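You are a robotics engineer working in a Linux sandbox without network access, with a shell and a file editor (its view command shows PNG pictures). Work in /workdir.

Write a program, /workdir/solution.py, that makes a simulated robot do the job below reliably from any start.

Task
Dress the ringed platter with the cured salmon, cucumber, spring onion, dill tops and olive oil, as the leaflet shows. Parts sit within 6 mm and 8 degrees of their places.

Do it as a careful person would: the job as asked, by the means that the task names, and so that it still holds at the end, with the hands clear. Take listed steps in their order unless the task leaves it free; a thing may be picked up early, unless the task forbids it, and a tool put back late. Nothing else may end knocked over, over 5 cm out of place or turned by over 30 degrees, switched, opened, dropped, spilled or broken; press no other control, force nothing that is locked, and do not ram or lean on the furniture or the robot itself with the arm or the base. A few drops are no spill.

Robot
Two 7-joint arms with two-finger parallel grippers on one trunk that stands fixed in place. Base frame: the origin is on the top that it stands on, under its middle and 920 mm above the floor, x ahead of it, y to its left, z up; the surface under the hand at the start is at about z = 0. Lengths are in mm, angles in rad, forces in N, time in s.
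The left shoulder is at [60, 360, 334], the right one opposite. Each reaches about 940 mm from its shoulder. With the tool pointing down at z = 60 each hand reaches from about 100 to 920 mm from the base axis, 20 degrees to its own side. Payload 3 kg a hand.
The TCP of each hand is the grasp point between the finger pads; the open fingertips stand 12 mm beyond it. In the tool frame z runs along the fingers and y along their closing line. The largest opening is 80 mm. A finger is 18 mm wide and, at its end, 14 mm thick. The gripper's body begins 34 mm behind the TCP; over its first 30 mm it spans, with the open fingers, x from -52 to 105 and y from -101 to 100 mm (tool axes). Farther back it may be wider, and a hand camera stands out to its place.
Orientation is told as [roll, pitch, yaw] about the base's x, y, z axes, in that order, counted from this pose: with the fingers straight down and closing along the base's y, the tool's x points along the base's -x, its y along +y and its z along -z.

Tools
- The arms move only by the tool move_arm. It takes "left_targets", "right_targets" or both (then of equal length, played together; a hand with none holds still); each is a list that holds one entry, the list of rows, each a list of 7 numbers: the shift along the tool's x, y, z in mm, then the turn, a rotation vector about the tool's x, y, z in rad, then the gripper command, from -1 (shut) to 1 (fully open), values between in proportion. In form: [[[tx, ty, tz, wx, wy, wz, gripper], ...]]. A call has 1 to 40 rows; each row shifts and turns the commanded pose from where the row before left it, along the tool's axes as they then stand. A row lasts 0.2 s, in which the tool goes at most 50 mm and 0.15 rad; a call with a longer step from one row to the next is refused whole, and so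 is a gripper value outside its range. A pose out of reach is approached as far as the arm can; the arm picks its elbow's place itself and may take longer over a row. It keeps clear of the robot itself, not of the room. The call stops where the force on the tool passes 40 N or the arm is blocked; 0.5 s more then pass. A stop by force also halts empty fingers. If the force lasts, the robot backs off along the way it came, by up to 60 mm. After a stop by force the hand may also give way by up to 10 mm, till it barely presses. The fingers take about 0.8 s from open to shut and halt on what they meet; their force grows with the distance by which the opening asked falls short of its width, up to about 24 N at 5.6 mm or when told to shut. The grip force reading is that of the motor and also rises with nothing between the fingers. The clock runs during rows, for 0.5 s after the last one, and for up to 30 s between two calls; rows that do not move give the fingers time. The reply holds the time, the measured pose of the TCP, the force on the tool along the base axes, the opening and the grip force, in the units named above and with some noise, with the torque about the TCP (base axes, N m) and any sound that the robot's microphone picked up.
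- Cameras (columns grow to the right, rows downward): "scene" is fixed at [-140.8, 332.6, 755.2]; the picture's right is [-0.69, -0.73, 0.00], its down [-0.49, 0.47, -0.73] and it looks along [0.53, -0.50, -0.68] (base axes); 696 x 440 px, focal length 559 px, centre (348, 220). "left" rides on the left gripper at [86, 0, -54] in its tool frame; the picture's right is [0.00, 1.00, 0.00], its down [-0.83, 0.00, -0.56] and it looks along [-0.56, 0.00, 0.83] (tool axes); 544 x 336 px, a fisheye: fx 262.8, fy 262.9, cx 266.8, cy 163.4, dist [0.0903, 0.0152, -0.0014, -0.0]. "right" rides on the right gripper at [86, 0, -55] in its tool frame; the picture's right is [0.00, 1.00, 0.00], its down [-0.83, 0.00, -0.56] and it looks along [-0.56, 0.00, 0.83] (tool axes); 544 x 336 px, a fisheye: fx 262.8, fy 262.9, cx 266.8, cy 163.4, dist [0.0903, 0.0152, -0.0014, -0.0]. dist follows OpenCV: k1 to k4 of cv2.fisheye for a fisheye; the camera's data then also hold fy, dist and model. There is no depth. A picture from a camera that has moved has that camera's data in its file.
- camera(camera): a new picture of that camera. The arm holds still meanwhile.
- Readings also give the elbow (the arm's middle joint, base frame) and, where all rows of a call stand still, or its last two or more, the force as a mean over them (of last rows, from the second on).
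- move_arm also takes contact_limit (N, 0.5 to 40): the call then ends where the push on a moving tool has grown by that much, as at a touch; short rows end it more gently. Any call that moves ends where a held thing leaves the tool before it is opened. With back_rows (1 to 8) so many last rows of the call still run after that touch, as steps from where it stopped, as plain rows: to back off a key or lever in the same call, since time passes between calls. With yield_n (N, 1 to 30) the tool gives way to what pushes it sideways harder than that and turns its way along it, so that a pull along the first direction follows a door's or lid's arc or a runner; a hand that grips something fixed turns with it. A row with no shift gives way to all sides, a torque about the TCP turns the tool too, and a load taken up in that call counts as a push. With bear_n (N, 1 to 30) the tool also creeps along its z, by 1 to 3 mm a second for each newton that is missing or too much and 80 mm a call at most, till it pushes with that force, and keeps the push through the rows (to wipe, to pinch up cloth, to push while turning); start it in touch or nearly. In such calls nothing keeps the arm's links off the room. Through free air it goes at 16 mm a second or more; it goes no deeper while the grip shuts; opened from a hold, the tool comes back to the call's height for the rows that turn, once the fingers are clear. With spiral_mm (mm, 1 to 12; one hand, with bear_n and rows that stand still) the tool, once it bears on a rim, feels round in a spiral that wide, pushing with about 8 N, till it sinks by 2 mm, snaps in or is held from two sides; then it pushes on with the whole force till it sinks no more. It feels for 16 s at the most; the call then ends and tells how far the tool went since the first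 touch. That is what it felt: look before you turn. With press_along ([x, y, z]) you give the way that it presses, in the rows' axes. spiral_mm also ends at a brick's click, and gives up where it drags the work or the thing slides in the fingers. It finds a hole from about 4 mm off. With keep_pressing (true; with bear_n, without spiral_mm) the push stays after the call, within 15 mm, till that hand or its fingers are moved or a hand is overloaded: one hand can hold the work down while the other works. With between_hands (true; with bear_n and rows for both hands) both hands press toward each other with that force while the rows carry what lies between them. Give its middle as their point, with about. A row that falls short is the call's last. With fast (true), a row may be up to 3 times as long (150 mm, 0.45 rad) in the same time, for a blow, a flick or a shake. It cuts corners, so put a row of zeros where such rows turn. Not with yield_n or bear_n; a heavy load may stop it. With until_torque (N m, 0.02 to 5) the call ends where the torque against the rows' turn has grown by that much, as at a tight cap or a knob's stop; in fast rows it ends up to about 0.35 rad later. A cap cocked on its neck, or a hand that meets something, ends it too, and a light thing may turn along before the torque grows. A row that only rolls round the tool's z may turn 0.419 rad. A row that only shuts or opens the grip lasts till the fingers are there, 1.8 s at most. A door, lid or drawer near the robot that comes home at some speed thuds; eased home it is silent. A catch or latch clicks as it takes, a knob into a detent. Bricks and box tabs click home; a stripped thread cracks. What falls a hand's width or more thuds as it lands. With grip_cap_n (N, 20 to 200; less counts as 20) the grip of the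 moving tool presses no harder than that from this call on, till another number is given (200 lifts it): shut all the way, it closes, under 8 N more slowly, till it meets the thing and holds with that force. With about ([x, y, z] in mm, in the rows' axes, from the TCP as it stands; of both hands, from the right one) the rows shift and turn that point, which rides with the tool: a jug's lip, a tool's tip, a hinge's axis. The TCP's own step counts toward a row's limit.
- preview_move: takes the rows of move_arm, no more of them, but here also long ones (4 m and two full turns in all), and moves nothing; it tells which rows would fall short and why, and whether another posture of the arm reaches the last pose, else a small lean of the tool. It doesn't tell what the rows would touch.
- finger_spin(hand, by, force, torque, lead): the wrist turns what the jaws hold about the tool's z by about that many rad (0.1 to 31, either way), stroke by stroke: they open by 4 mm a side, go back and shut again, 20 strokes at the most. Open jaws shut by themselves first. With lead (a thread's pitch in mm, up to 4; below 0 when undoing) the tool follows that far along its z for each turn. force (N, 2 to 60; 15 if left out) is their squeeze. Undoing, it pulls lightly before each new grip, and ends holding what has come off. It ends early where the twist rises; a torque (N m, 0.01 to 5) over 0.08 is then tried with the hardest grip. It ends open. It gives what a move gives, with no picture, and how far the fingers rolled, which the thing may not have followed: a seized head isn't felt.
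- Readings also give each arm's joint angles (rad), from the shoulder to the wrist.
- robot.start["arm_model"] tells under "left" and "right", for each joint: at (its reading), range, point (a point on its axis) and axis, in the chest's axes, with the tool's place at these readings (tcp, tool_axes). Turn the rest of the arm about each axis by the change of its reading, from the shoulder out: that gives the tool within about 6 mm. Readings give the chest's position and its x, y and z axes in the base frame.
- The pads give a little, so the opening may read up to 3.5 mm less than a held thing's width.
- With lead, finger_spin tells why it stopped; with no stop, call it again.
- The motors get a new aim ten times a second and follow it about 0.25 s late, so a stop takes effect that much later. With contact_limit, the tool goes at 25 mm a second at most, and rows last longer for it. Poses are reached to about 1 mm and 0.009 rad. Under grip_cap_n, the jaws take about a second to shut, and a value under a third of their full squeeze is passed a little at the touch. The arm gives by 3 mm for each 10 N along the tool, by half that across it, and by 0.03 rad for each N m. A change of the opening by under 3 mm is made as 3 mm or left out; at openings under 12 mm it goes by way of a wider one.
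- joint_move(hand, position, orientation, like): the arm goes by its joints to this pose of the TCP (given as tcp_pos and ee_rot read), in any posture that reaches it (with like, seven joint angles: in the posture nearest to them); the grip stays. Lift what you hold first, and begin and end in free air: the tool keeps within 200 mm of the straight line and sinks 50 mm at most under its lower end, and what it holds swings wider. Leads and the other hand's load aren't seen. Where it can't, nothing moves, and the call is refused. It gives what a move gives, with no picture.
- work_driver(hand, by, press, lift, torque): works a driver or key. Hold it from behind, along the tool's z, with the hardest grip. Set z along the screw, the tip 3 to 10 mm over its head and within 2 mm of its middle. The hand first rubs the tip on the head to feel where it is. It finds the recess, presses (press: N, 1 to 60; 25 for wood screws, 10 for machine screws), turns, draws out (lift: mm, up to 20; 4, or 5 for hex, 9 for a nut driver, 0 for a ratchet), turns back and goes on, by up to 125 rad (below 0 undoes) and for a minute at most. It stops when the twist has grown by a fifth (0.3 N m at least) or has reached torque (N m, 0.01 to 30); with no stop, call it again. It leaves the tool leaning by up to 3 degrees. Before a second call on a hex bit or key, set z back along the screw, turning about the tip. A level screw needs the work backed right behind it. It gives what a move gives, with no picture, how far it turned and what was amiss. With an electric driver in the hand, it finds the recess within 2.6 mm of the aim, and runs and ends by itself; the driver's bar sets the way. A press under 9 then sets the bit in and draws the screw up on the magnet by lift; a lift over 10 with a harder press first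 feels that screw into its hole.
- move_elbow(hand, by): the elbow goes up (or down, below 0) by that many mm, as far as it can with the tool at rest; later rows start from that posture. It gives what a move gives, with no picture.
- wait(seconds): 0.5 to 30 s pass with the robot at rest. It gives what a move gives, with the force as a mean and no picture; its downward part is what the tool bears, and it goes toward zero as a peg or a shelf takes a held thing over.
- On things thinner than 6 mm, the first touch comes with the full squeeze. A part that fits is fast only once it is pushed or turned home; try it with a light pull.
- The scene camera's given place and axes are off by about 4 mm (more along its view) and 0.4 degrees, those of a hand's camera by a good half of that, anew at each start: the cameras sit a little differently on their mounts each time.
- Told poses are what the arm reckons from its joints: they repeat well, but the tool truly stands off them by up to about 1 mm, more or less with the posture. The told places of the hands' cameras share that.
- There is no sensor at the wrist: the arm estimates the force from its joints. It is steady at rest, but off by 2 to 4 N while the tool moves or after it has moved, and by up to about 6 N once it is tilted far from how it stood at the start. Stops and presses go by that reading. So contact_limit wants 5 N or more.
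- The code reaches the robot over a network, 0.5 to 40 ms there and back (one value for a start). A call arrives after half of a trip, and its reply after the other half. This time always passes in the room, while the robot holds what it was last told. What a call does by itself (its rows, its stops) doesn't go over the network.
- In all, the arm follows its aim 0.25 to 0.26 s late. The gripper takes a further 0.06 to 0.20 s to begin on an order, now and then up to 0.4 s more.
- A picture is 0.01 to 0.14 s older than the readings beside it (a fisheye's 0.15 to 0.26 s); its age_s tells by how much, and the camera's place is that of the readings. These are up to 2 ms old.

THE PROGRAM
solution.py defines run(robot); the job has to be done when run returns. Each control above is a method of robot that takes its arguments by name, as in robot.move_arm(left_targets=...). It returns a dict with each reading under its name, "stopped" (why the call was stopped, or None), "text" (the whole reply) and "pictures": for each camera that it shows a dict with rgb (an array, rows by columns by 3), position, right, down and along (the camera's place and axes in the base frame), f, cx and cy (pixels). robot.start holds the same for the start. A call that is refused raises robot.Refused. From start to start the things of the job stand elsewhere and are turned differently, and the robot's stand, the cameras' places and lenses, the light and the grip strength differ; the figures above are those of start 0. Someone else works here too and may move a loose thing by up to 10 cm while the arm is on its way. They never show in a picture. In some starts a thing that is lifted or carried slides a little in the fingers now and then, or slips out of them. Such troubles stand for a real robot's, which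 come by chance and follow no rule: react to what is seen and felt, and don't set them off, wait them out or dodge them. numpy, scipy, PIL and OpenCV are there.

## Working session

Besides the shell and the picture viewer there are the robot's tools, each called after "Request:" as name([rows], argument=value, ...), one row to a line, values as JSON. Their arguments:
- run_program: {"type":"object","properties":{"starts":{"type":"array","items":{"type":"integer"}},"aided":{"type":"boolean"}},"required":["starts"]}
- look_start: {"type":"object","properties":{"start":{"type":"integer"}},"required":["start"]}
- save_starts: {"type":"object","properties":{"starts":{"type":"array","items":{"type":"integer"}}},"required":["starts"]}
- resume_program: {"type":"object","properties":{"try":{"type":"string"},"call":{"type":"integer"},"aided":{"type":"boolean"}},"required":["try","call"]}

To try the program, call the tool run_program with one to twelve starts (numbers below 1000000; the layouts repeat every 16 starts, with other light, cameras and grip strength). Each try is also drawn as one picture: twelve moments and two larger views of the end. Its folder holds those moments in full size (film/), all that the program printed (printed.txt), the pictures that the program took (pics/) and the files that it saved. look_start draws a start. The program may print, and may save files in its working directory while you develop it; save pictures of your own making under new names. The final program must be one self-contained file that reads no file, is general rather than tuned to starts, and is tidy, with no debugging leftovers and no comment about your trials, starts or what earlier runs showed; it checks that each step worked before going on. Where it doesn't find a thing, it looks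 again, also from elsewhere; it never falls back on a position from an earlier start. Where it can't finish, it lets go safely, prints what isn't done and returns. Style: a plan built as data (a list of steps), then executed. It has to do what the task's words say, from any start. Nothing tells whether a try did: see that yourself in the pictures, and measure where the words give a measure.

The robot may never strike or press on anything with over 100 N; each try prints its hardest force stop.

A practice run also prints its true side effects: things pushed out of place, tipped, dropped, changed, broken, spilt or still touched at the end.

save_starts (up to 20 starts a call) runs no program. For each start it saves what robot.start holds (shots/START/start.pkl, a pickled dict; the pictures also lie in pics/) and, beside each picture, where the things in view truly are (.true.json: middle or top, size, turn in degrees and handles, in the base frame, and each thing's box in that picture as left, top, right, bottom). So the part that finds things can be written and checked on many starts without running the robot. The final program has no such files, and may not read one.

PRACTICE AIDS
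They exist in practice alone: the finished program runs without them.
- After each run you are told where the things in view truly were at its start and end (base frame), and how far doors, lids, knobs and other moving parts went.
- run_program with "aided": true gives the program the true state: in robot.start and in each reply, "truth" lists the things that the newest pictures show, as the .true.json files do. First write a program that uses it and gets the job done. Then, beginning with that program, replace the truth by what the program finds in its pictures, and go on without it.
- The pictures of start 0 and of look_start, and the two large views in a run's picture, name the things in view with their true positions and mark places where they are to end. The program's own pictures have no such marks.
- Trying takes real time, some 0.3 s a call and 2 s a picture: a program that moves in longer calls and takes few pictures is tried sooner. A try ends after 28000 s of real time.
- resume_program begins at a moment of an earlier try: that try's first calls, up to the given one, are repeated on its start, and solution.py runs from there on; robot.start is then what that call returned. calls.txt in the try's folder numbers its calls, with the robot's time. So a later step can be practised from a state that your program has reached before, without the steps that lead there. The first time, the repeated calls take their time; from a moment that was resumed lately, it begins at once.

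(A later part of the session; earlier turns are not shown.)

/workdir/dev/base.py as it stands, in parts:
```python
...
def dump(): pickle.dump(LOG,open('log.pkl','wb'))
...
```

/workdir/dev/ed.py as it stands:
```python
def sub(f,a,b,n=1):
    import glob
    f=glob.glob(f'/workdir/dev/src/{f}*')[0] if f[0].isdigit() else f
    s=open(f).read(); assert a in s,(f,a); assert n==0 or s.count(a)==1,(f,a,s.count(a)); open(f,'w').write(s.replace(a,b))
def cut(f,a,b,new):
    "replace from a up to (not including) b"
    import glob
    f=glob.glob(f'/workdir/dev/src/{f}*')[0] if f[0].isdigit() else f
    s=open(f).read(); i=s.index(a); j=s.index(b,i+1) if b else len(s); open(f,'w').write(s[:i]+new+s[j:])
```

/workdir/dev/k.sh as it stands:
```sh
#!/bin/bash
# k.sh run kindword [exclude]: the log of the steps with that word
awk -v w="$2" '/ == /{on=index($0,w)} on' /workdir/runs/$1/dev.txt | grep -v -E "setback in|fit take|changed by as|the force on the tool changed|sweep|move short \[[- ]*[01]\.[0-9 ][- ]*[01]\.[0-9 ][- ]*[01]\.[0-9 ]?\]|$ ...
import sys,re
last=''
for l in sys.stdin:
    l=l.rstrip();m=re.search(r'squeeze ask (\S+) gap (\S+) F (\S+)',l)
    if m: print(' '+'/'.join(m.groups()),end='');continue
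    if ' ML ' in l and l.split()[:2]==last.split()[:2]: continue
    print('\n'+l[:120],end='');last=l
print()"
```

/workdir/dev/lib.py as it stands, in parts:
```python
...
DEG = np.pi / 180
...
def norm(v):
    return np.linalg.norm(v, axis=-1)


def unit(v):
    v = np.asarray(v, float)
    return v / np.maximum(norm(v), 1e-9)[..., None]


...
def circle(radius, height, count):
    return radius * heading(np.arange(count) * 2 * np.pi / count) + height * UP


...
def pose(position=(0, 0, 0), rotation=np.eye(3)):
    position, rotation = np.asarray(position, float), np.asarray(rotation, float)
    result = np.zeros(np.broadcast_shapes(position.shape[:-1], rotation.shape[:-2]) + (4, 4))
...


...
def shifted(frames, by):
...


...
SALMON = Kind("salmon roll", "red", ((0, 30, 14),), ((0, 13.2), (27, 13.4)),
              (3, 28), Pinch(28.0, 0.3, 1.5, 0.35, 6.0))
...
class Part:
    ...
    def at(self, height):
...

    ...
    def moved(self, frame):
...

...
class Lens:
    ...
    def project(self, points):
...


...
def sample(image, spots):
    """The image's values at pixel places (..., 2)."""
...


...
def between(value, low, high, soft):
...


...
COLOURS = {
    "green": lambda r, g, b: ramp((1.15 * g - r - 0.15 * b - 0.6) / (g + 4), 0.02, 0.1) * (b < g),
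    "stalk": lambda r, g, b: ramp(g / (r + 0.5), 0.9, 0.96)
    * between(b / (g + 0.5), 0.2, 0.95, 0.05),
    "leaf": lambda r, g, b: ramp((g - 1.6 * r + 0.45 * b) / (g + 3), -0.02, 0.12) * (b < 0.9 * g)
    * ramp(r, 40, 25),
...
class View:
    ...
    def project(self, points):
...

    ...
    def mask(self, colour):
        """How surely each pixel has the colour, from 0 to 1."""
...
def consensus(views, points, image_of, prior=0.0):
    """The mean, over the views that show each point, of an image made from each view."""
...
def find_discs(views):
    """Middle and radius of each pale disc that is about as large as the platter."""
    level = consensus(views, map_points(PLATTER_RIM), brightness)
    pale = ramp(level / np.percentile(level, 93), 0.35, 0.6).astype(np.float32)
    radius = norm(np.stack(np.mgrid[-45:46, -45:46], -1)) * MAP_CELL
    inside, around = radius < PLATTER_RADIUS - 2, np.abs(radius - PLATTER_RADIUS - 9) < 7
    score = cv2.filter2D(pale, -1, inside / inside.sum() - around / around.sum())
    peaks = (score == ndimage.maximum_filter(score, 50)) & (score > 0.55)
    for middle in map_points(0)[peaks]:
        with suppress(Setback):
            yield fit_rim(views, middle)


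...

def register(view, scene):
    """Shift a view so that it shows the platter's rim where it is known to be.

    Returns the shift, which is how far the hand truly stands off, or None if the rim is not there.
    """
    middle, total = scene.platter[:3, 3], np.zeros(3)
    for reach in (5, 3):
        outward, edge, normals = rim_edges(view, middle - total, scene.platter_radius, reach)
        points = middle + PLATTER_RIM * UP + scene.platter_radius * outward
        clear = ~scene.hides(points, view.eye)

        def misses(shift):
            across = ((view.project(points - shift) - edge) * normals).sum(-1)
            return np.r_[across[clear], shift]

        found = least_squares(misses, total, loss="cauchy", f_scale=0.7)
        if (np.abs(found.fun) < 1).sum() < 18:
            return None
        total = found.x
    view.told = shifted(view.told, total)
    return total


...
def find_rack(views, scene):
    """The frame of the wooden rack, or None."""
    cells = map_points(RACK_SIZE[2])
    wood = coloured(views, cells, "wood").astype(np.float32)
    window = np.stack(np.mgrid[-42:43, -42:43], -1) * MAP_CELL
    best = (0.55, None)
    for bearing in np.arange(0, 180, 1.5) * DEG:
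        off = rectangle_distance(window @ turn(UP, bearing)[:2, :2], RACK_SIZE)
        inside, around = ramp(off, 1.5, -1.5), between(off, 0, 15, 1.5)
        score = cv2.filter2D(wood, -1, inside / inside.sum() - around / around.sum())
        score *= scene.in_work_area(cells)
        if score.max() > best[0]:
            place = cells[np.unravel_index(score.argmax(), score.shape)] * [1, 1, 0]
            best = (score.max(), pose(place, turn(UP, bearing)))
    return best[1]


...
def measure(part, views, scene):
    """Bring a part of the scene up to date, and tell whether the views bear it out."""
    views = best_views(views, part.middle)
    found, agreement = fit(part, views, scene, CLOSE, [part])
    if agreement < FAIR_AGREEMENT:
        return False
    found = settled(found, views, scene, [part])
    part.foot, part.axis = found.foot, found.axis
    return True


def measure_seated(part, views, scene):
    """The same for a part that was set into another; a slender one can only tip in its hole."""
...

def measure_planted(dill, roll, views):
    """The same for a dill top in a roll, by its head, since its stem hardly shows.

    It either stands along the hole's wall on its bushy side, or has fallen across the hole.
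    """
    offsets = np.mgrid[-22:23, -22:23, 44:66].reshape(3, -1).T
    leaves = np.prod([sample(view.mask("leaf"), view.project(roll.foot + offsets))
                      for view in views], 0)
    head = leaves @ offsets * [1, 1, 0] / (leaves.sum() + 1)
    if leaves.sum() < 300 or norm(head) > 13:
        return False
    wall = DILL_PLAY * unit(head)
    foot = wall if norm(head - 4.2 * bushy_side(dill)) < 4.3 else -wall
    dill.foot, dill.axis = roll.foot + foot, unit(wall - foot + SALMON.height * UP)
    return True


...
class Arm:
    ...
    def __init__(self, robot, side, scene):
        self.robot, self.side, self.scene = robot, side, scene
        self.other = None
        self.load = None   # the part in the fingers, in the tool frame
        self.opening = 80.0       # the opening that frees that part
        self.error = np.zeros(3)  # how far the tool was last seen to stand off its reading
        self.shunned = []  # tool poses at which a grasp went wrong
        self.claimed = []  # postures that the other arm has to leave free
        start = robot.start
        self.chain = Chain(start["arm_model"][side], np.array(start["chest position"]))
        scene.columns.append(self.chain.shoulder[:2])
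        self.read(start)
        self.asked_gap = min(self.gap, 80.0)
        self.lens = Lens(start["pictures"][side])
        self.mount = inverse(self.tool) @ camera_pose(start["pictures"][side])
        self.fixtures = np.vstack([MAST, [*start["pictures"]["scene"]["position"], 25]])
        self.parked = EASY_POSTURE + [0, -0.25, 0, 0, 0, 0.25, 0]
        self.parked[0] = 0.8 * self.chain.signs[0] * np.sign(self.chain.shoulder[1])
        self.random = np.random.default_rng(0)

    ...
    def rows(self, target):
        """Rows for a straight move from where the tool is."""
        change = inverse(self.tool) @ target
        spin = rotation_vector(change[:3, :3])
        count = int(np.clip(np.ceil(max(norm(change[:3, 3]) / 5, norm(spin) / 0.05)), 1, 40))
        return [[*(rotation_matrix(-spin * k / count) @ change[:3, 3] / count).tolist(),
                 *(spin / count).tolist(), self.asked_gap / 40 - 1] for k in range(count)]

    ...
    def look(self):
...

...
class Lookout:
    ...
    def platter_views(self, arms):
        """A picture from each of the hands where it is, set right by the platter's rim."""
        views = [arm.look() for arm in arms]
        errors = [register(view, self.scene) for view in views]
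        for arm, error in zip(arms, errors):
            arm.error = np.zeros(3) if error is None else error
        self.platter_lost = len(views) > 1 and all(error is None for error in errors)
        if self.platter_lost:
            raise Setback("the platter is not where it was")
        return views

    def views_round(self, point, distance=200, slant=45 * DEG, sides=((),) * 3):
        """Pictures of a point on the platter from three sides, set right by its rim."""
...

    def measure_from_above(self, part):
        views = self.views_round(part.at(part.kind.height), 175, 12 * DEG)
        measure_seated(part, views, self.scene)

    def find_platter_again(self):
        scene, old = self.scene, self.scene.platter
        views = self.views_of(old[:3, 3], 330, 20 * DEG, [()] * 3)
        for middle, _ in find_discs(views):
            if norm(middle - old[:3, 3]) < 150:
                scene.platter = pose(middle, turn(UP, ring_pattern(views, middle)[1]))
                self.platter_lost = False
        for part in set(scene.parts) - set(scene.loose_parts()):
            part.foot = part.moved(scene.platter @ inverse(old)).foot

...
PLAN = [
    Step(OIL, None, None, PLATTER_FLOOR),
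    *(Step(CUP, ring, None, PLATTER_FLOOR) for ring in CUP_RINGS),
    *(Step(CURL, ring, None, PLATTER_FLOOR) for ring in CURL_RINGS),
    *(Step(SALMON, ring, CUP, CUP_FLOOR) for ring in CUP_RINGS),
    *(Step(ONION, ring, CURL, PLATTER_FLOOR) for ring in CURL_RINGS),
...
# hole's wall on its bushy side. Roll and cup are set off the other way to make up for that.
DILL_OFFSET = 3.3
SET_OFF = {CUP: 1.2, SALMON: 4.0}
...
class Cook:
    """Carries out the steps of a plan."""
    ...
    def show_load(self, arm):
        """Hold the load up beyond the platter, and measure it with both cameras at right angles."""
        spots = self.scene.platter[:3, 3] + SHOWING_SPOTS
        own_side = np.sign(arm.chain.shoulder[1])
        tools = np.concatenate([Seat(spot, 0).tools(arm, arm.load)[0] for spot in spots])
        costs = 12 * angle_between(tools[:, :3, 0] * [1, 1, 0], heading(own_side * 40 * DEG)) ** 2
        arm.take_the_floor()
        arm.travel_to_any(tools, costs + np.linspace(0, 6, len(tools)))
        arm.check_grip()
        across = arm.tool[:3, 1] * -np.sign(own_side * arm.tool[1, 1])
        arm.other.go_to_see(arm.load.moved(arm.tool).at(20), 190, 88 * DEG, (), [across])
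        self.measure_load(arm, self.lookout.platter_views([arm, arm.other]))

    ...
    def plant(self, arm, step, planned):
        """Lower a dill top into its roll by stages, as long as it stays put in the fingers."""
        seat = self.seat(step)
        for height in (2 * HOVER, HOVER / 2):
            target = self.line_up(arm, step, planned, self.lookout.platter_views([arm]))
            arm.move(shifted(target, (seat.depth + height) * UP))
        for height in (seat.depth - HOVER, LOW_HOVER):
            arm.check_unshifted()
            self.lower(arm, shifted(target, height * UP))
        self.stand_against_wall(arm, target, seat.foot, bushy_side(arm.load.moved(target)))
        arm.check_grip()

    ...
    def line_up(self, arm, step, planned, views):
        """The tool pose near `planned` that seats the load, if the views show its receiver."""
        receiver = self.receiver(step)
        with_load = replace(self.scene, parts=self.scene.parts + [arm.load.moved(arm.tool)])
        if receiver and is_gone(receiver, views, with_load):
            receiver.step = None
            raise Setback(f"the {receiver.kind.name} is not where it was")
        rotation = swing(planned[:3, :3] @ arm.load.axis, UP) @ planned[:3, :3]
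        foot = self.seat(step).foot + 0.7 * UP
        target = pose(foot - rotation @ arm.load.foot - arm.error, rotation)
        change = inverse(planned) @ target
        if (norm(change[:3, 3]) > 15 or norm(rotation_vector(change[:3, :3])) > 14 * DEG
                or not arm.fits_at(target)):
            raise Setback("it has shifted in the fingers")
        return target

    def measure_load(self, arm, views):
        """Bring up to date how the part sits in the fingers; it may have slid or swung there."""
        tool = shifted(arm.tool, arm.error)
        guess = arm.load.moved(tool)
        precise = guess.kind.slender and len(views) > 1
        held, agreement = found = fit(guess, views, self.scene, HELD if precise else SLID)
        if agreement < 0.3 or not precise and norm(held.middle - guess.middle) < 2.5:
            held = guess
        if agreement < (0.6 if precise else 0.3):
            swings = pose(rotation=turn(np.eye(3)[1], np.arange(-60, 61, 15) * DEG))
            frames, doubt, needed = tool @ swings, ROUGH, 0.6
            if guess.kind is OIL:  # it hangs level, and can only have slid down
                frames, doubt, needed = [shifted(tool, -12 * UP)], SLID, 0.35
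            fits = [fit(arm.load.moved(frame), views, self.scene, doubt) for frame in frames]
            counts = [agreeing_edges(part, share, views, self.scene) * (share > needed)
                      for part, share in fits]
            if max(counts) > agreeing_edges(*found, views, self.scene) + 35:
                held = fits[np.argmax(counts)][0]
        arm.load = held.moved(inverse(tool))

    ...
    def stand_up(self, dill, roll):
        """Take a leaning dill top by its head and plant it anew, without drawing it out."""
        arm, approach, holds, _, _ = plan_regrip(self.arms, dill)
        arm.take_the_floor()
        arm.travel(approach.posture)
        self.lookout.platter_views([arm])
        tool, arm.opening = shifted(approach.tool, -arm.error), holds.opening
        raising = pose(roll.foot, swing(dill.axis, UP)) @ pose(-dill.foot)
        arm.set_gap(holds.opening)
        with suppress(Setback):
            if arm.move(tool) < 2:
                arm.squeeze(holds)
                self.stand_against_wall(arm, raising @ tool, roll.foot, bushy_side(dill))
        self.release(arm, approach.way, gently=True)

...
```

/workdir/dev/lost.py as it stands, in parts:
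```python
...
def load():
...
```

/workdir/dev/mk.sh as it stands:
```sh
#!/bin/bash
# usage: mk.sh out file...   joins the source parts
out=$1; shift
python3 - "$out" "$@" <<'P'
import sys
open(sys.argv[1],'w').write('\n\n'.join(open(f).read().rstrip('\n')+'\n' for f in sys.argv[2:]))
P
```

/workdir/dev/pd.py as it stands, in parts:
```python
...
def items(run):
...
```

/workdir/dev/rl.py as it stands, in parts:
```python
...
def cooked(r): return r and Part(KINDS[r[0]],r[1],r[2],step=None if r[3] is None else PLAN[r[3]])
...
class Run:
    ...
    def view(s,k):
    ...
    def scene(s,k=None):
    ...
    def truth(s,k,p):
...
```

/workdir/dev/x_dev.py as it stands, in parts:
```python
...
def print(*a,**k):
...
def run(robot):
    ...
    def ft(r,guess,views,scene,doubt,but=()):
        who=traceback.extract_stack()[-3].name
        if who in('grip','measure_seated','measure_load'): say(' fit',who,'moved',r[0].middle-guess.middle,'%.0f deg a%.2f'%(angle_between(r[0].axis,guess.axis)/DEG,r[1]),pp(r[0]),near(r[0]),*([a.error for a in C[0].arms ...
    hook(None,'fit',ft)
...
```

```bash
cd /workdir/dev; export OMP_NUM_THREADS=1; cat > t110.py <<'E'
"cache rectified top views of seated rolls"
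from rl import *
from multiprocessing import Pool
def one(d):
    out=[]
    try: r=Run(d.split('/')[-1])
    except Exception: return out
    L=r.L
    for k,e in enumerate(L[:-3]):
        if e['truth'] and e['step'] is not None and e['step']>=13 and all(L[i]['tag'][0]=='measure_from_above' for i in (k,k+1,k+2)):
            sc=r.scene(k+3);roll=[p for p in sc.parts if p.step and p.step[:2]==(SALMON,PLAN[e['step']].ring)]
            if not roll: continue
            roll=roll[0];t=r.truth(k,roll)
            if not t or any('dill' in x['name'] and norm(np.array(x['centre'])-t['centre'])<30 for x in e['truth']): continue
            vs=[r.view(i) for i in (k,k+1,k+2)];[register(v,sc) for v in vs]
            g=np.moveaxis(np.mgrid[-48:49,-48:49,:1]*.5,0,-1)[:,:,0]
            ims={h:np.array([sample(v.rgb,v.project(roll.at(h)+g))*100/v.lens.white for v in vs],np.float32) for h in (24,27,30)}
            out.append(dict(run=d[-12:],k=k,ims=ims,res=(t['centre']-roll.middle)[:2],yaw=t['yaw'],eyes=np.array([unit(v.eye-roll.at(27)) for v in vs])))
    return out
D=[d for d in sorted(glob.glob('/workdir/runs/*')) if d.split('/')[-1][:3]>='055']
with Pool(2) as P: R=sum(P.map(one,D),[])
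pickle.dump(R,open('tops.pkl','wb'));print(len(R),np.mean([r['eyes'].mean(0) for r in R],0).round(2).tolist(),np.std([r['eyes'].mean(0) for r in R],0).round(2).tolist())
E
python3 t110.py; cat > t111.py <<'E'
from rl import *
np.set_printoptions(precision=2)
R=pickle.load(open('tops.pkl','rb'));Y=np.array([r['yaw'] for r in R])*DEG
rad=norm(np.moveaxis(np.mgrid[-36:37,-36:37]*.5,0,-1))
def rep(n,X):
    z=X[:,0]+1j*X[:,1];A=np.c_[np.ones(len(Y)),np.exp(1j*Y)];c=np.linalg.lstsq(A,z,rcond=None)[0];rr=z-A@c
    print(n,c,rr.real.std().round(2),rr.imag.std().round(2),np.percentile(np.abs(rr),[50,90,99]),np.abs(rr).max().round(1))
rep('fit',np.array([r['res'] for r in R]))
F={'r-1.3g':lambda r,g,b:np.maximum(r-1.3*g,0),'red*r':lambda r,g,b:COLOURS['red'](r,g,b)*r,'sqrt':lambda r,g,b:np.sqrt(np.maximum(r-1.3*g,0))}
for h in (24,27,30):
  for n,f in F.items():
    for lo,hi in ((0,12.5),(5,12.5),(6,12)):
        K=between(rad,lo-(lo==0)*2,hi,.7).astype(np.float32);X=[]
        for r in R:
            m=f(*np.moveaxis(r['ims'][h],-1,0)).mean(0);s=cv2.matchTemplate(m.astype(np.float32),K,cv2.TM_CCORR)
            X.append(r['res']-(np.array(np.unravel_index(s.argmax(),s.shape))-12)*.5)
        rep(f'{h} {n} {lo}-{hi}',np.array(X))
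E
python3 t111.py
```

```text
254 [-0.04, -0.04, 0.98] [0.03, 0.03, 0.0]
fit [1.24+0.44j 0.47-0.33j] 0.74 0.71 [0.79 1.56 2.22] 2.5
24 r-1.3g 0-12.5 [0.59+0.17j 0.11-0.69j] 0.47 0.45 [0.57 0.99 1.24] 1.3
24 r-1.3g 5-12.5 [0.59+0.15j 0.01-0.38j] 0.44 0.46 [0.54 0.96 1.37] 1.5
24 r-1.3g 6-12 [ 0.52+0.13j -0.08-0.41j] 0.45 0.46 [0.53 1.01 1.26] 1.5
24 red*r 0-12.5 [0.6 +0.2j  0.09-0.69j] 0.45 0.47 [0.57 0.97 1.26] 1.4
24 red*r 5-12.5 [0.67+0.14j 0.03-0.48j] 0.45 0.45 [0.53 0.99 1.32] 1.5
24 red*r 6-12 [ 0.65+0.15j -0.09-0.51j] 0.45 0.46 [0.54 1.01 1.24] 1.4
24 sqrt 0-12.5 [0.63+0.2j 0.13-0.7j] 0.48 0.45 [0.55 1.   1.33] 1.4
24 sqrt 5-12.5 [0.64+0.17j 0.01-0.42j] 0.45 0.46 [0.55 0.99 1.33] 1.5
24 sqrt 6-12 [ 0.52+0.16j -0.06-0.46j] 0.44 0.46 [0.52 0.99 1.26] 1.5
27 r-1.3g 0-12.5 [0.87+0.26j 0.16-0.68j] 0.5 0.45 [0.6  1.04 1.39] 1.6
27 r-1.3g 5-12.5 [0.85+0.21j 0.03-0.32j] 0.48 0.46 [0.59 1.03 1.3 ] 1.4
27 r-1.3g 6-12 [ 0.71+0.24j -0.  -0.37j] 0.47 0.46 [0.56 0.99 1.3 ] 1.6
27 red*r 0-12.5 [0.93+0.26j 0.1 -0.71j] 0.5 0.49 [0.6  1.06 1.46] 1.7
27 red*r 5-12.5 [0.98+0.23j 0.02-0.43j] 0.49 0.48 [0.57 0.99 1.41] 1.9
27 red*r 6-12 [ 0.87+0.28j -0.09-0.44j] 0.47 0.48 [0.56 1.01 1.38] 1.5
27 sqrt 0-12.5 [0.92+0.28j 0.16-0.67j] 0.52 0.47 [0.62 1.06 1.37] 1.6
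27 sqrt 5-12.5 [0.9 +0.26j 0.04-0.37j] 0.49 0.47 [0.58 1.01 1.35] 1.6
27 sqrt 6-12 [0.7 +0.28j 0.02-0.42j] 0.47 0.47 [0.57 1.03 1.25] 1.7
30 r-1.3g 0-12.5 [1.17+0.34j 0.17-0.65j] 0.54 0.51 [0.64 1.17 1.46] 1.6
30 r-1.3g 5-12.5 [1.13+0.33j 0.03-0.28j] 0.55 0.49 [0.63 1.14 1.52] 1.8
30 r-1.3g 6-12 [ 0.95+0.36j -0.01-0.3j ] 0.51 0.48 [0.58 1.07 1.39] 1.7
30 red*r 0-12.5 [1.31+0.33j 0.09-0.66j] 0.54 0.54 [0.65 1.15 1.57] 1.6
30 red*r 5-12.5 [1.32+0.3j  0.01-0.38j] 0.55 0.51 [0.63 1.14 1.66] 1.8
30 red*r 6-12 [ 1.21+0.34j -0.12-0.37j] 0.53 0.53 [0.62 1.14 1.73] 1.9
30 sqrt 0-12.5 [1.26+0.4j  0.21-0.59j] 0.57 0.52 [0.65 1.19 1.59] 1.7
30 sqrt 5-12.5 [1.19+0.38j 0.08-0.31j] 0.56 0.5 [0.6  1.14 1.65] 1.9
30 sqrt 6-12 [0.99+0.39j 0.05-0.34j] 0.52 0.49 [0.6  1.14 1.42] 1.6
```

```bash
cd /workdir/dev; export OMP_NUM_THREADS=1; cat t87.py; python3 t87.py 067 | cut -c1-230 | head -40; cat ed.py
```

```text
import glob,re,sys,pickle
import numpy as np
np.set_printoptions(precision=1,suppress=True,linewidth=200)
def vec(s): return np.array(s.split(),float)
A=[]
for f in sorted(glob.glob(f'/workdir/runs/{sys.argv[1]}_start*/dev.txt')):
    P=pickle.load(open(f[:-7]+'log.pkl','rb'))[1]['platter'];R={}
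    for blk in open(f).read().split('== ')[1:]:
        m=re.match(r'the (\w+ \w+) on ring (\d)',blk)
        if not m or int(m[2])%2==0: continue
        k=int(m[2])-1;o=P[:3,3]+P[:3,:3]@np.array([np.cos(k*np.pi/3),np.sin(k*np.pi/3),0])*68;d=R.setdefault(k,{})
        S=[(vec(x)-o)[:2] for x in re.findall(r'fit measure_seated .*? a[\d.]+ +\w+ \[(.*?)\]',blk)]
        if 'cup' in m[1] and S: d['cup']=S[-1]
        if 'salmon' in m[1] and S: d['sal']=S[-1]
        if 'dill' in m[1] and S:
            d.setdefault('seq',[]).extend(S);r=re.search(r'release (\w+) side (\S+) .* belly (\S+)',blk)
            if r: d['bushy']=(r[1][0],(int(r[2])+int(r[3])+30)%360-210)
            d['m']=re.findall(r'after m(\S+)',blk)
    for k,d in R.items():
        print(f[-11:-8],k,'cup',d['cup'],'sal',d['sal'],'|',*d['seq'],d.get('bushy'),*d['m']);A.append([d['cup'],d['sal'],d['seq'][0],d['seq'][-1]])
print(np.mean(A,0),np.std(A,0))
244 0 cup [ 0.2 -1.2] sal [ 3.9 -0.2] | [ 1.3 -0.8] [ 1.  -1.2] ('r', -128)
244 2 cup [ 1.4 -0.1] sal [ 3.6 -0.3] | [ 2.8 -0.6] [ 1.9 -0.5] [ 1.6 -1.4] ('r', 9)
244 4 cup [0.2 0.3] sal [1.8 3.6] | [1.8 1.8] [0.6 1.1] ('r', -123)
245 0 cup [-0.1  0.2] sal [ 3.7 -1.4] | [ 2.1 -1.5] [ 0.9 -2. ] ('l', -29)
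245 2 cup [ 1.1 -0.8] sal [ 3.9 -1.5] | [ 1.8 -0.7] [ 1.9 -3.4] ('r', 10)
245 4 cup [-0.   0.3] sal [4.1 0.4] | [ 2.6 -0.5] [ 1.4 -0.2] ('l', -50)
246 0 cup [1.8 0.3] sal [ 3.7 -1.2] | [ 3.1 -1.9] [ 2.9 -1.9] ('r', -43)
246 2 cup [ 2.3 -0. ] sal [3.9 0.9] | [ 3.  -0.6] [ 1.5 -1. ] [-0.4 -1.5] ('r', 22)
246 4 cup [1.9 0.6] sal [ 3.7 -1. ] | [ 3.2 -0.4] [ 2.3 -0.8] ('r', -50)
247 0 cup [1.7 0.6] sal [3.4 1. ] | [2.8 1.1] [2.9 1.7] [1.7 0.8] ('r', 11)
247 2 cup [ 0.7 -0.1] sal [ 1.5 -0.2] | [1.6 0.1] [ 1.9 -0.5] [ 3.4 -1.1] [ 1.6 -0.1] [ 1.3 -0.5] [1.7 0.2] [ 1.6 -1. ] [ 1.8 -1.2] [ 1.9 -0.3] None
247 4 cup [0.2 0.3] sal [ 2.4 -0.9] | [ 2.7 -0.8] [ 2.7 -0.7] [ 2.9 -1. ] [ 2.5 -1.2] [ 2.8 -1.2] [ 1.4 -2.3] ('l', 90)
248 0 cup [1.9 0.2] sal [3.8 0.4] | [3.1 0.2] [ 2.3 -0.6] ('r', 141)
248 2 cup [1.8 0.8] sal [ 3.3 -0.8] | [ 3.7 -1.3] [ 1.9 -1.8] ('r', -177)
248 4 cup [ 0.5 -0.3] sal [ 3.2 -0.5] | [1.9 2.1] [1.6 0.3] ('r', 0)
249 0 cup [ 1.6 -0.2] sal [3.1 1.2] | [1.1 0.9] [4.3 1.3] [1.5 0.2] [3.3 0.8] [ 4.8 -2.2] [ 5.4 -4.3] [ 4.6 -4.4] ('r', -125)
249 2 cup [-0.7  0.9] sal [ 2.6 -0.3] | [ 2.6 -0.5] [ 2.4 -0.6] ('r', 21)
249 4 cup [ 1.4 -0.7] sal [ 3.  -0.7] | [ 1.3 -0.1] [ 2.5 -1.2] [ 1.3 -0.1] [ 0.5 -3.4] [-2.2 -4.5] [-2.3 -4.2] [-1.  -4.5] ('r', 86)
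250 0 cup [ 0.1 -0.1] sal [ 3.8 -0.5] | [2.8 0.6] [2.6 0.6] ('r', 88)
250 2 cup [1.8 0.5] sal [2.5 0.4] | [1.7 0.1] [ 2.  -0.3] ('r', 10)
250 4 cup [1.1 0.1] sal [2.7 0.7] | [2.6 0.2] [ 0.3 -0.1] ('l', -84)
251 0 cup [1.6 1.1] sal [4.1 1. ] | [3.1 2.3] [2.8 0.1] ('r', -112)
251 2 cup [2.2 0.5] sal [3.  2.2] | [ 1.3 -2.4] [ 1.3 -1.1] [ 1.3 -1.1] [ 1.3 -6.2] [ 1.3 -1.2] [ 1.7 -2.9] [ 1.2 -2.6] [ 1.5 -0.5] [ 1.5 -0.5] [ 1.9 -6.7] [ 1.3 -0.6] [ 1.3 -0.6] [ 3.6 -4.1] [ 1.3 -3. ] [ 1.3 -3.9] [ 0.  -6.7] ('
251 4 cup [ 2.3 -0.5] sal [ 4.  -1.1] | [ 4.4 -2.5] [ 2.9 -1.2] [ 4.5 -2.6] [ 1.1 -1.6] ('r', -55)
252 0 cup [0.6 0.9] sal [ 3.3 -0.9] | [1.7 0.2] [ 2.  -0.4] ('r', -116)
252 2 cup [0.8 0.4] sal [ 3.3 -1. ] | [ 2.  -1.5] [ 0.9 -1.2] ('r', 11)
252 4 cup [0.4 0.5] sal [ 4.3 -0.7] | [ 1.5 -0.3] [ 1.6 -1.1] ('l', -10)
253 0 cup [ 0.4 -0.5] sal [4.1 0.3] | [ 3.3 -0.7] [ 2.4 -0.3] ('r', -190)
253 2 cup [ 1.  -1.2] sal [ 3. -1.] | [ 3.6 -0.9] [ 1.8 -2.3] ('r', 10)
253 4 cup [ 0.9 -1.2] sal [ 2.  -1.5] | [ 1.2 -0.8] [ 1.7 -0.9] ('l', -59)
254 0 cup [2.5 0.7] sal [ 4.2 -0.3] | [3.  0.3] [ 2.8 -0.5] ('r', 111)
254 2 cup [ 1.1 -0. ] sal [ 2.5 -0.1] | [ 2.4 -0.5] [ 0.9 -0.6] ('r', 11)
254 4 cup [2.2 0.3] sal [ 3. -0.] | [2.6 0.4] [ 1.8 -0.3] ('l', -3)
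255 0 cup [ 2.8 -0.2] sal [ 3.1 -0.7] | [ 2.9 -0.6] [ 2.5 -0.8] ('l', -31)
255 2 cup [ 1.1 -0.9] sal [ 4.7 -1.1] | [ 3.8 -0.2] [4.7 1.4] ('r', -148)
255 4 cup [ 0.6 -0.5] sal [ 2.8 -0.8] | [ 2.7 -2.5] [ 1.  -1.6] ('l', -89)
[[ 1.1  0. ]
 [ 3.3 -0.2]
 [ 2.5 -0.3]
 [ 1.7 -1.1]] [[0.8 0.6]
def sub(f,a,b,n=1):
    import glob
    f=glob.glob(f'/workdir/dev/src/{f}*')[0] if f[0].isdigit() else f
    s=open(f).read(); assert a in s,(f,a); assert n==0 or s.count(a)==1,(f,a,s.count(a)); open(f,'w').write(s.replace(a,b))
def cut(f,a,b,new):
    "replace from a up to (not including) b"
    import glob
    f=glob.glob(f'/workdir/dev/src/{f}*')[0] if f[0].isdigit() else f
    s=open(f).read(); i=s.index(a); j=s.index(b,i+1) if b else len(s); open(f,'w').write(s[:i]+new+s[j:])
```

```bash
cd /workdir/dev; ./k.sh 067_start249 "dill top on ring" "MS|fit grip|GONE" | sed -E 's/( [0-9.]+\/[0-9.]+\/0\.[0-6])+//g' | cut -c1-150 | head -90
```

```text
v175 == the dill top on ring 1
v178 MS [-1.9 -0.4 0. ] 0 deg a0.47 roll [418.3 -219. 32.9] t0 | err [-2.7 1. -0.1] T0
v181 inspect top [463.2 67.8 20.8] t111 | err [-2.8 -2.2 -1.2] T111
v181 plan right StopoverFalse cost 6.6 lean 8 axis -103 h 57 off 4 w 34.8 26.0/25.9/0.9 25.6/24.8/5.1
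v182 release right side -90 gap 24.8 stem y 0.0 belly 179 spin []
v185 inspect top [251.4 22.7 16.2] t78 | err [-3.6 -1.3 -0.8] T78
v185 plan right Seat cost 3.3 lean 36 axis -42 h 58 off 4 w 32.8 25.6/25.2/4.5
v188 ML [6.4 5.2 2.2] 21 deg a0.88 top [506.5 -216.7 188. ] t21 | err [-0.5 -4.7 -1. ] T22
v191 lowered d T5
v194 P ring 1: it has slipped out of the fingers
v198 MS [3.2 0.4 0. ] 0 deg a0.59 roll [421.5 -218.6 32.9] t0 | err [0.5 -0.6 -0.1] T0
v198 after s T0
v202 search [415.2 -199. 106. ] 16 top [367.7 -222.2 37.5] t91
v202 == the dill top on ring 1
v205 MS [-2.8 -1.1 0. ] 0 deg a0.49 roll [418.7 -219.7 32.9] t0 | err [-2.3 -1.7 -0.1] T0
v208 inspect top [369.7 -221.6 36.7] t91 | err [-1.3 -2.6 -3.3] T91
v208 plan right StopoverFalse cost 11.8 lean 27 axis -66 h 22 off 9 w 4.0 3.4/3.5/2.3
v209 release right side -90 gap 3.5 stem y -0.1 belly 145 spin []
v212 inspect top [239.9 19.5 16.4] t78 | err [-2.1 0.5 -3.6] T78
v212 plan left Seat cost 3.5 lean 24 axis -54 h 61 off 4 w 32.8 30.1/30.4/0.7 29.6/29.7/0.9 29.2/29.7/2.6
v215 ML [-4.5 -3.1 -1.6] 3 deg a0.87 top [500.1 -223.4 184.3] t3 | err [-1.9 -6.4 -1.7] T1
v218 lowered d T2
v219 lowered d T2
v219 before d T3
v219 release left side 37 gap 29.7 stem y 0.3 belly -176 spin 90
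v222 MS [1.7 0.6 -0. ] 0 deg a0.58 roll [420.5 -219.1 32.9] t0 | err [-0.5 0.9 -0.1] T0
v222 after d T6
v222 plan left NoneType cost 0.1 lean -4 axis 6 h 58 off 0 w 32.8 30.1/30.1/1.1 29.7/29.0/4.8
v226 MS [1.5 -3. -0. ] 0 deg a0.56 roll [422. -222.1 32.9] t0 | err [-0. -0.1 -0.1] T0
v226 after d T5
v226 plan left NoneType cost 0.1 lean -6 axis -12 h 58 off 0 w 32.8 29.6/29.7/1.0 29.2/29.7/2.1 28.8/29.4/2.2
v227 STOP move_arm row 1 (left hand): the held thing left the tool; the commanded p
v230 MS [0.6 -2.1 -0. ] 0 deg a0.61 roll [422.6 -224.2 32.9] t0 | err [0.6 -0.2 -0.1] T0
v230 after d T6
v230 plan left NoneType cost 0.1 lean -8 axis -6 h 58 off 0 w 32.8 30.1/30.1/0.9 29.2/29.7/1.3 28.8/29.4/2.7
v234 MS [-0.8 -0.1 -0. ] 0 deg a0.58 roll [421.8 -224.3 32.9] t0 | err [-0.2 -0.3 -0.1] T0
v234 after d T8
v234 == the dill top on ring 3
v237 MS [-0. -0.2 -0. ] 0 deg a0.52 roll [317.3 -162.4 34.3] t0 | err [-1.7 -0.4 1.3] T0
v240 inspect top [594. 13.1 8.4] t77 | err [-2. -0.9 2.4] T78
v240 plan right Seat cost 4.0 lean 35 axis -42 h 61 off 4 w 32.8 30.7/30.8/0.7 30.1/30.4/2.0 29.7/30.4/2.0 29.3/30.4/2.5
v243 ML [1.9 -2.1 0.2] 1 deg a0.92 top [501.2 -224. 186.2] t1 | err [3.2 -6. 0.2] T2
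v246 lowered d T2
v247 lowered d T3
v247 before d T6
v247 release right side 19 gap 30.4 stem y 1.0 belly -178 spin -150
v250 MS [-0.2 -0.1 -0. ] 0 deg a0.73 roll [317.1 -162.5 34.3] t0 | err [0.1 0.5 1.3] T0
v250 after d T8
v250 == the dill top on ring 5
v253 MS [-1.7 0.6 -0. ] 0 deg a0.63 roll [317.1 -279.7 33.3] t0 | err [-0.9 0.3 0.3] T0
v256 inspect top [596.4 103.2 9.4] t77 | err [-1.6 1.2 3.4] T78
v256 plan left Seat cost 2.8 lean 29 axis -48 h 61 off 4 w 32.8 30.7/31.1/0.8 30.3/30.8/1.5 29.9/30.4/2.2
v257 STOP joint_move ft hand): the held thing left the tool; the commanded pose is no
v258 P ring 5: it has slipped out of the fingers
v258 == the dill top on ring 5
v259 P ring 5: it has slipped out of the fingers
v263 MS [1.2 -1.1 0. ] 0 deg a0.62 roll [318.3 -280.8 33.3] t0 | err [0.3 -0.8 0.3] T0
v263 after s T0
v267 search [499.2 -220.1 186.1] 17 top [565.8 -279.4 25.9] t134
v267 == the dill top on ring 5
v270 MS [-1.3 1.1 -0. ] 0 deg a0.65 roll [317.1 -279.7 33.3] t0 | err [-0.9 0.3 0.3] T0
v273 inspect top [565.8 -279. 26. ] t134 | err [0.8 2. -3. ] T134
v273 plan right StopoverFalse cost 9.1 lean -16 axis 118 h 55 off 5 w 34.8 26.5/24.8/1.6 26.1/24.1/3.3
v274 release right side -90 gap 23.8 stem y 0.0 belly -4 spin []
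v277 inspect top [245.7 24.2 15.3] t80 | err [-3.3 -0.8 -2.7] T80
v277 plan left Seat cost 4.9 lean 38 axis -42 h 64 off 4 w 32.8 28.4/28.7/1.6 28.0/28.7/2.3 27.6/28.3/2.4
v280 ML [-2.2 0.5 -1. ] 2 deg a0.86 top [498.4 -219.9 183.2] t2 | err [-3.6 -0.9 -1.8] T2
v283 lowered d T2
v284 lowered d T2
v284 before d T2
v284 release left side -10 gap 28.3 stem y -2.2 belly 180 spin 3
v287 MS [-0.8 -3.3 0. ] 0 deg a0.65 roll [316.3 -283. 33.3] t0 | err [0.3 -1. 0.3] T0
v287 after d T8
v287 plan left NoneType cost 0.2 lean 15 axis 6 h 58 off 0 w 32.8 28.4/28.3/1.4 28.0/27.3/5.2
v291 MS [-2.7 -1.1 0. ] 0 deg a0.62 roll [313.6 -284.1 33.3] t0 | err [0.6 -0.1 0.3] T0
v291 after d T9
v291 plan left NoneType cost 0.5 lean 20 axis 18 h 58 off 0 w 32.8 26.8/26.9/1.9 26.4/26.9/2.9
v295 MS [-0. 0.3 0. ] 0 deg a0.63 roll [313.5 -283.8 33.3] t0 | err [0.5 -0.8 0.3] T0
v295 after d T7
v295 plan left NoneType cost 0.2 lean 15 axis 6 h 58 off 0 w 32.8 27.3/27.3/0.9 26.4/26.9/1.8 26.0/26.9/2.2
v299 MS [1.2 -0.3 0. ] 0 deg a0.60 roll [314.8 -284.1 33.3] t0 | err [-0.2 -0.1 0.3] T0
v299 after d T8
v302 PRINT 302 views 2529 s
```

```bash
cd /workdir/dev; export OMP_NUM_THREADS=1; cp -r src src_067; cat > e.py <<'E'
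from ed import *
sub('50','best = (0.55, None)','best = (0.42, None)')
sub('50','(score > 0.55)\n','(score > 0.65)\n')
sub('60',"""        self.error = np.zeros(3)  # how far the tool was last seen to stand off its reading
""","")
sub('60',"""        self.load = None   # the part in the fingers, in the tool frame
        self.opening = 80.0       # the opening that frees that part
        self.shunned = []  # tool poses at which a grasp went wrong
        self.claimed = []  # postures""","""        self.load = None     # the part in the fingers, in the tool frame
        self.opening = 80.0  # the opening that frees that part
        self.shunned = []    # tool poses at which a grasp went wrong
        self.claimed = []    # postures""")
sub('60','norm(change[:3, 3]) / 5,','norm(change[:3, 3]) / 4,')
cut('80','        errors = [register(view','        if self.platter_lost:\n            raise','''        found = [register(view, self.scene) for view in views]
        self.platter_lost = len(views) > 1 and not any(found)
''')
cut('80','    def measure_from_above','    def find_platter_again','''    def measure_from_above(self, roll):
        views = self.views_round(roll.at(SALMON.height), 175, 12 * DEG)
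        if measure_seated(roll, views, self.scene):
            centre_on_top(roll, views)

''')
cut('50','def register(view','    middle, total =','''def register(view, scene):
    """Shift a view so that it shows the platter's rim in its place; tell whether that worked."""
''')
sub('50','''            return None
        total = found.x
    view.told = shifted(view.told, total)
    return total''','''            return False
        total = found.x
    view.told = shifted(view.told, total)
    return True''')
sub('54','def measure_planted(','''def centre_on_top(roll, views):
    """Set a seated roll's place right by its bright top; the shade round it looks red as well."""
    shifts = 0.25 * np.mgrid[-16:17, -16:17, :1].reshape(3, -1).T
    top = circle(np.arange(6.5, 12)[:, None, None], 21, 36).reshape(-1, 3)
    flesh = consensus(views, roll.foot + shifts[:, None] + top,
                      lambda view: view.mask("red") * view.rgb[..., 0])
    roll.foot = roll.foot + shifts[np.argmax(flesh @ norm(top[:, :2]))]


def measure_planted(''')
sub('85','self.measure_load(arm, self.lookout.platter_views([arm, arm.other]))','self.measure_load(arm, [arm.look(), arm.other.look()])')
sub('85','self.line_up(arm, step, planned, self.lookout.platter_views([arm]))','self.line_up(arm, step, planned, [arm.look()])')
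sub('85','rotation @ arm.load.foot - arm.error, rotation)','rotation @ arm.load.foot, rotation)')
sub('85','''        tool = shifted(arm.tool, arm.error)
        guess = arm.load.moved(tool)
''','''        tool = arm.tool
        guess = arm.load.moved(tool)
''')
cut('85','        self.lookout.platter_views([arm])\n','        raising = pose(','''        tool, arm.opening = approach.tool, holds.opening
''')
sub('85','DILL_OFFSET = 3.3','DILL_OFFSET = 4.0')
sub('x_dev.py',",*([a.error for a in C[0].arms] if who!='grip' else []))",")")
E
python3 e.py; grep -n "error\|register(" src/*.py x_dev.py; ./mk.sh lib.py src/*.py; sed -n 1,30p src/52_fit.py; cat > t112.py <<'E'
from rl import *
from multiprocessing import Pool
from types import SimpleNamespace as NS
np.set_printoptions(precision=2)
def one(d):
    out=[]
    try: r=Run(d.split('/')[-1])
    except Exception: return out
    L=r.L
    for k,e in enumerate(L[:-3]):
        if not e['truth']: continue
        a=e['arms'][e['side']]
        if e['tag'][-2:]==['insert','platter_views'] and a['load'] and L[k+1]['side']!=e['side']:
            sc=r.scene(k);vs=[r.view(k),r.view(k+1)];[register(v,sc) for v in vs];arm=NS(tool=a['tool'],load=cooked(a['load']))
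            Cook.measure_load(NS(scene=sc),arm,vs);q=arm.load.moved(a['tool']);t=r.truth(k,q)
            if t: out.append((q.kind.name,t['centre']-q.middle,t['yaw']))
        if e['step'] is not None and e['step']>=13 and all(L[i]['tag'][0]=='measure_from_above' for i in (k,k+1,k+2)):
            sc=r.scene(k);roll=[p for p in sc.parts if p.step and p.step[:2]==(SALMON,PLAN[e['step']].ring)][0]
            vs=[r.view(i) for i in (k,k+1,k+2)];[register(v,sc) for v in vs];t=r.truth(k,roll);f=roll.foot
            if not t: continue
            centre_on_top(roll,vs);out.append(('direct',t['centre']-roll.middle,t['yaw']));roll.foot=f
            ok=measure_seated(roll,vs,sc)
            if ok: centre_on_top(roll,vs)
            out.append(('above',t['centre']-roll.middle,t['yaw']))
    return out
D=[d for d in sorted(glob.glob('/workdir/runs/*')) if d.split('/')[-1][:3]>='060']
with Pool(2) as P: R=sum(P.map(one,D),[])
for n in sorted({r[0] for r in R}):
    X=np.array([r[1] for r in R if r[0]==n]);Y=np.array([r[2] for r in R if r[0]==n])*DEG
    z=X[:,0]+1j*X[:,1];A=np.c_[np.ones(len(Y)),np.exp(1j*Y)];c=np.linalg.lstsq(A,z,rcond=None)[0];rr=z-A@c
    print(n,len(X),c,rr.real.std().round(2),rr.imag.std().round(2),np.percentile(np.abs(rr),[50,90,97,100]))
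E
time python3 t112.py
```

```text
src/20_chain.py:144:                error = np.concatenate([(aim - tool)[:, :3, 3] / 1000, twist], -1)
src/20_chain.py:146:                q = q + (columns @ np.linalg.solve(square, error[..., None]))[..., 0]
src/20_chain.py:148:            good &= (norm(error) < 1e-3) & (self.leeway(q) > 0.04) & (rate < 0.014)
src/50_counter.py:67:def register(view, scene):
src/80_lookout.py:115:        found = [register(view, self.scene) for view in views]
src/80_lookout.py:125:            register(view, self.scene)
src/85_cook.py:17:PLACE_TOLERANCE, TILT_TOLERANCE = 5.5, 7 * DEG  # those asked for, less the error of measuring
# ---------------------------------------------------------------- measuring a part

# How far a guess may be off: sideways, in height, in tilt; and how far to search for edges.
Doubt = namedtuple("Doubt", "sideways height tilt reaches")
ROUGH = Doubt(12.0, 4.0, 20 * DEG, (9, 6, 4, 2.5, 2))
CLOSE = Doubt(4.0, 4.0, 12 * DEG, (5, 3, 2))
LEVEL = Doubt(8.0, 0.02, 0.02 * DEG, (5, 3, 2))
HELD = Doubt(3.0, 3.0, 6 * DEG, (7, 5, 3, 2))
SLID = Doubt(2.0, 2.0, 0.02 * DEG, (7, 5, 3, 2))
SOCKETED = Doubt(4.0, 0.02, 1 * DEG, (4, 2))
Edges = namedtuple("Edges", "points spots normals weights")


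def silhouette(part, view):
    """Points of the part's frame that outline its colour in the view, and their pixel normals."""
    points = np.vstack([circle(radius, height, 40) for height, radius in part.kind.outline])
    spots = view.project(carried(part.frame, points)).astype(np.float32)
    if part.kind is OIL:
        seen = [cv2.pointPolygonTest(spots[40:] if k < 40 else spots[:40], spot.tolist(), False) > 0
                for k, spot in enumerate(spots)]
        if sum(seen) < 8:
            return np.zeros((0, 3)), np.zeros((0, 2))
        points, spots = points[seen], spots[seen]
    hull = cv2.convexHull(spots, returnPoints=False)[:, 0]
    hull = np.r_[hull, hull[0]]
    way = np.r_[0, np.cumsum(norm(np.diff(spots[hull], axis=0)))]
    marks = np.linspace(0, way[-1], 72, endpoint=False)
    piece = np.searchsorted(way, marks, "right") - 1
    normals = unit(spots[hull[piece + 1]] - spots[hull[piece]])[:, ::-1] * [1, -1]
    points = np.stack([np.interp(marks, way, column) for column in points[hull].T], -1)
above 131 [ 0.67+0.05j -0.04-0.51j] 0.54 0.51 [0.58 1.12 1.5  1.71]
cucumber cup 249 [0.24+0.15j 0.04-0.05j] 0.64 0.56 [0.65 1.2  1.73 4.08]
cucumber curl 220 [0.13+0.02j 0.02+0.36j] 0.73 0.56 [0.71 1.38 1.65 3.5 ]
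direct 131 [ 0.69+0.03j -0.06-0.52j] 0.5 0.47 [0.59 1.   1.19 1.68]
olive oil dish 1 [-0.88-0.21j  0.9 -0.04j] 0.0 0.0 [0. 0. 0. 0.]
salmon roll 252 [0.24+0.1j  0.31-0.49j] 0.94 0.79 [0.85 2.08 2.66 4.15]
spring onion brush 330 [ 0.07-0.2j  -0.39-0.03j] 0.88 0.68 [0.75 1.73 2.3  4.4 ]
real	1m16.457s
user	2m19.900s
sys	0m2.635s
```

```bash
cd /workdir/dev; export OMP_NUM_THREADS=1; cat > e.py <<'E'
from ed import *
sub('80','''        if measure_seated(roll, views, self.scene):
            centre_on_top(roll, views)
''','''        measure_seated(roll, views, self.scene)
        centre_on_top(roll, views)
''')
sub('50','shifted(view.told, total)','shifted(view.told, np.clip(total, -POSE_ERROR, POSE_ERROR))')
sub('50','''counter

''','''counter

POSE_ERROR = 1.0  # how far a hand can truly stand off its reading

''')
sub('50','"""Shift a view so that it shows the platter\'s rim in its place; tell whether that worked."""','"""Set a view\'s place right by the platter\'s rim; tell whether the rim is where it was."""')
E
python3 e.py; ./mk.sh lib.py src/*.py; head -8 src/50_counter.py; python3 t112.py
```

```text
# ---------------------------------------------------------------- mapping the counter

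POSE_ERROR = 1.0  # how far a hand can truly stand off its reading


def brightness(view):
    return view.rgb.min(-1)

above 131 [ 0.67+0.05j -0.04-0.51j] 0.54 0.51 [0.58 1.12 1.5  1.71]
cucumber cup 249 [0.24+0.17j 0.06-0.06j] 0.64 0.53 [0.65 1.17 1.71 4.08]
cucumber curl 220 [0.14+0.01j 0.03+0.37j] 0.75 0.55 [0.7  1.4  1.84 3.49]
direct 131 [ 0.69+0.03j -0.06-0.52j] 0.5 0.47 [0.59 1.01 1.19 1.68]
olive oil dish 1 [-0.88-0.21j  0.9 -0.04j] 0.0 0.0 [0. 0. 0. 0.]
salmon roll 252 [0.31+0.08j 0.27-0.53j] 0.88 0.84 [0.86 2.01 2.84 4.16]
spring onion brush 330 [ 0.19-0.15j -0.29-0.16j] 1.0 0.66 [0.75 1.81 2.42 4.56]
```

```bash
cd /workdir/dev; export OMP_NUM_THREADS=1; cat > e.py <<'E'
from ed import *
sub('50','shifted(view.told, np.clip(total, -POSE_ERROR, POSE_ERROR))','shifted(view.told, total)')
sub('50','''POSE_ERROR = 1.0  # how far a hand can truly stand off its reading

''','')
sub('85','''        tool = arm.tool
        guess = arm.load.moved(tool)
''','''        tool, guess = arm.tool, arm.load.moved(arm.tool)
''')
E
python3 e.py; ./mk.sh lib.py src/*.py; ./mk.sh ../solution.py src/*.py x_dev.py; head -5 src/50_counter.py; timeout 500 python3 sim.py 22 2>&1 | tail -8
```

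```text
# ---------------------------------------------------------------- mapping the counter


def brightness(view):
    return view.rgb.min(-1)

Traceback (most recent call last):
  File "/workdir/dev/sim.py", line 55, in <module>
    for r in Pool(2).imap(one,[int(a) for a in sys.argv[1:]] or [16,18,19,22,23,24,25,27,28,30]): print(r,flush=True)
             ~~~~~~~~~~~~^^^^^^^^^^^^^^^^^^^^^^^^^^^^^^^^^^^^^^^^^^^^^^^^^^^^^^^^^^^^^^^^^^^^^^^
ValueError: The truth value of an array with more than one element is ambiguous. Use a.any() or a.all()
```

```bash
cd /workdir/dev; export OMP_NUM_THREADS=1; grep -n "register" sim.py; sed -i 's/register=lambda \([^:]*\):np.zeros(3)/register=lambda \1:True/' sim.py; grep -n "register" sim.py;  timeout 500 python3 sim.py 22 2>&1 | tail -8
```

```text
35:    lib.fit=lambda g,*a,**k:(g,1);lib.is_gone=lambda *a:False;lib.register=lambda *a:np.zeros(3)
35:    lib.fit=lambda g,*a,**k:(g,1);lib.is_gone=lambda *a:False;lib.register=lambda *a:True

Traceback (most recent call last):
  File "/workdir/dev/sim.py", line 55, in <module>
    for r in Pool(2).imap(one,[int(a) for a in sys.argv[1:]] or [16,18,19,22,23,24,25,27,28,30]): print(r,flush=True)
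             ~~~~~~~~~~~~^^^^^^^^^^^^^^^^^^^^^^^^^^^^^^^^^^^^^^^^^^^^^^^^^^^^^^^^^^^^^^^^^^^^^^^
AttributeError: 'V' object has no attribute 'project'
```

```bash
cd /workdir/dev; export OMP_NUM_THREADS=1; sed -i 's/lib.register=lambda \*a:True/lib.register=lib.centre_on_top=lambda *a:True/' sim.py; timeout 500 python3 sim.py 22 2>&1 | tail -8
```

```text
== 22
  stopover dill top [ 524.8 -268.     9.9] [0.1 1.  0.2] right 9.2 w34.8
the dill top on ring 1: it sat too loosely in the fingers
the dill top on ring 3: it sat too loosely in the fingers
the dill top on ring 5: it sat too loosely in the fingers
355/60/70 355/60/110 298/60/60 355/60/100 298/60/120 298/60/60 298/60/120 269/60/78 326/60/50 298/60/50 298/60/120 355/60/60 298/60/120
5s9 2s12 5s11 3s11 2s9 2s9 3s9 13s10 9s10 3s9 2s9 7s11 2s10 8s22 2s13 3s17 3s16 2s13 2s13 way 270
```

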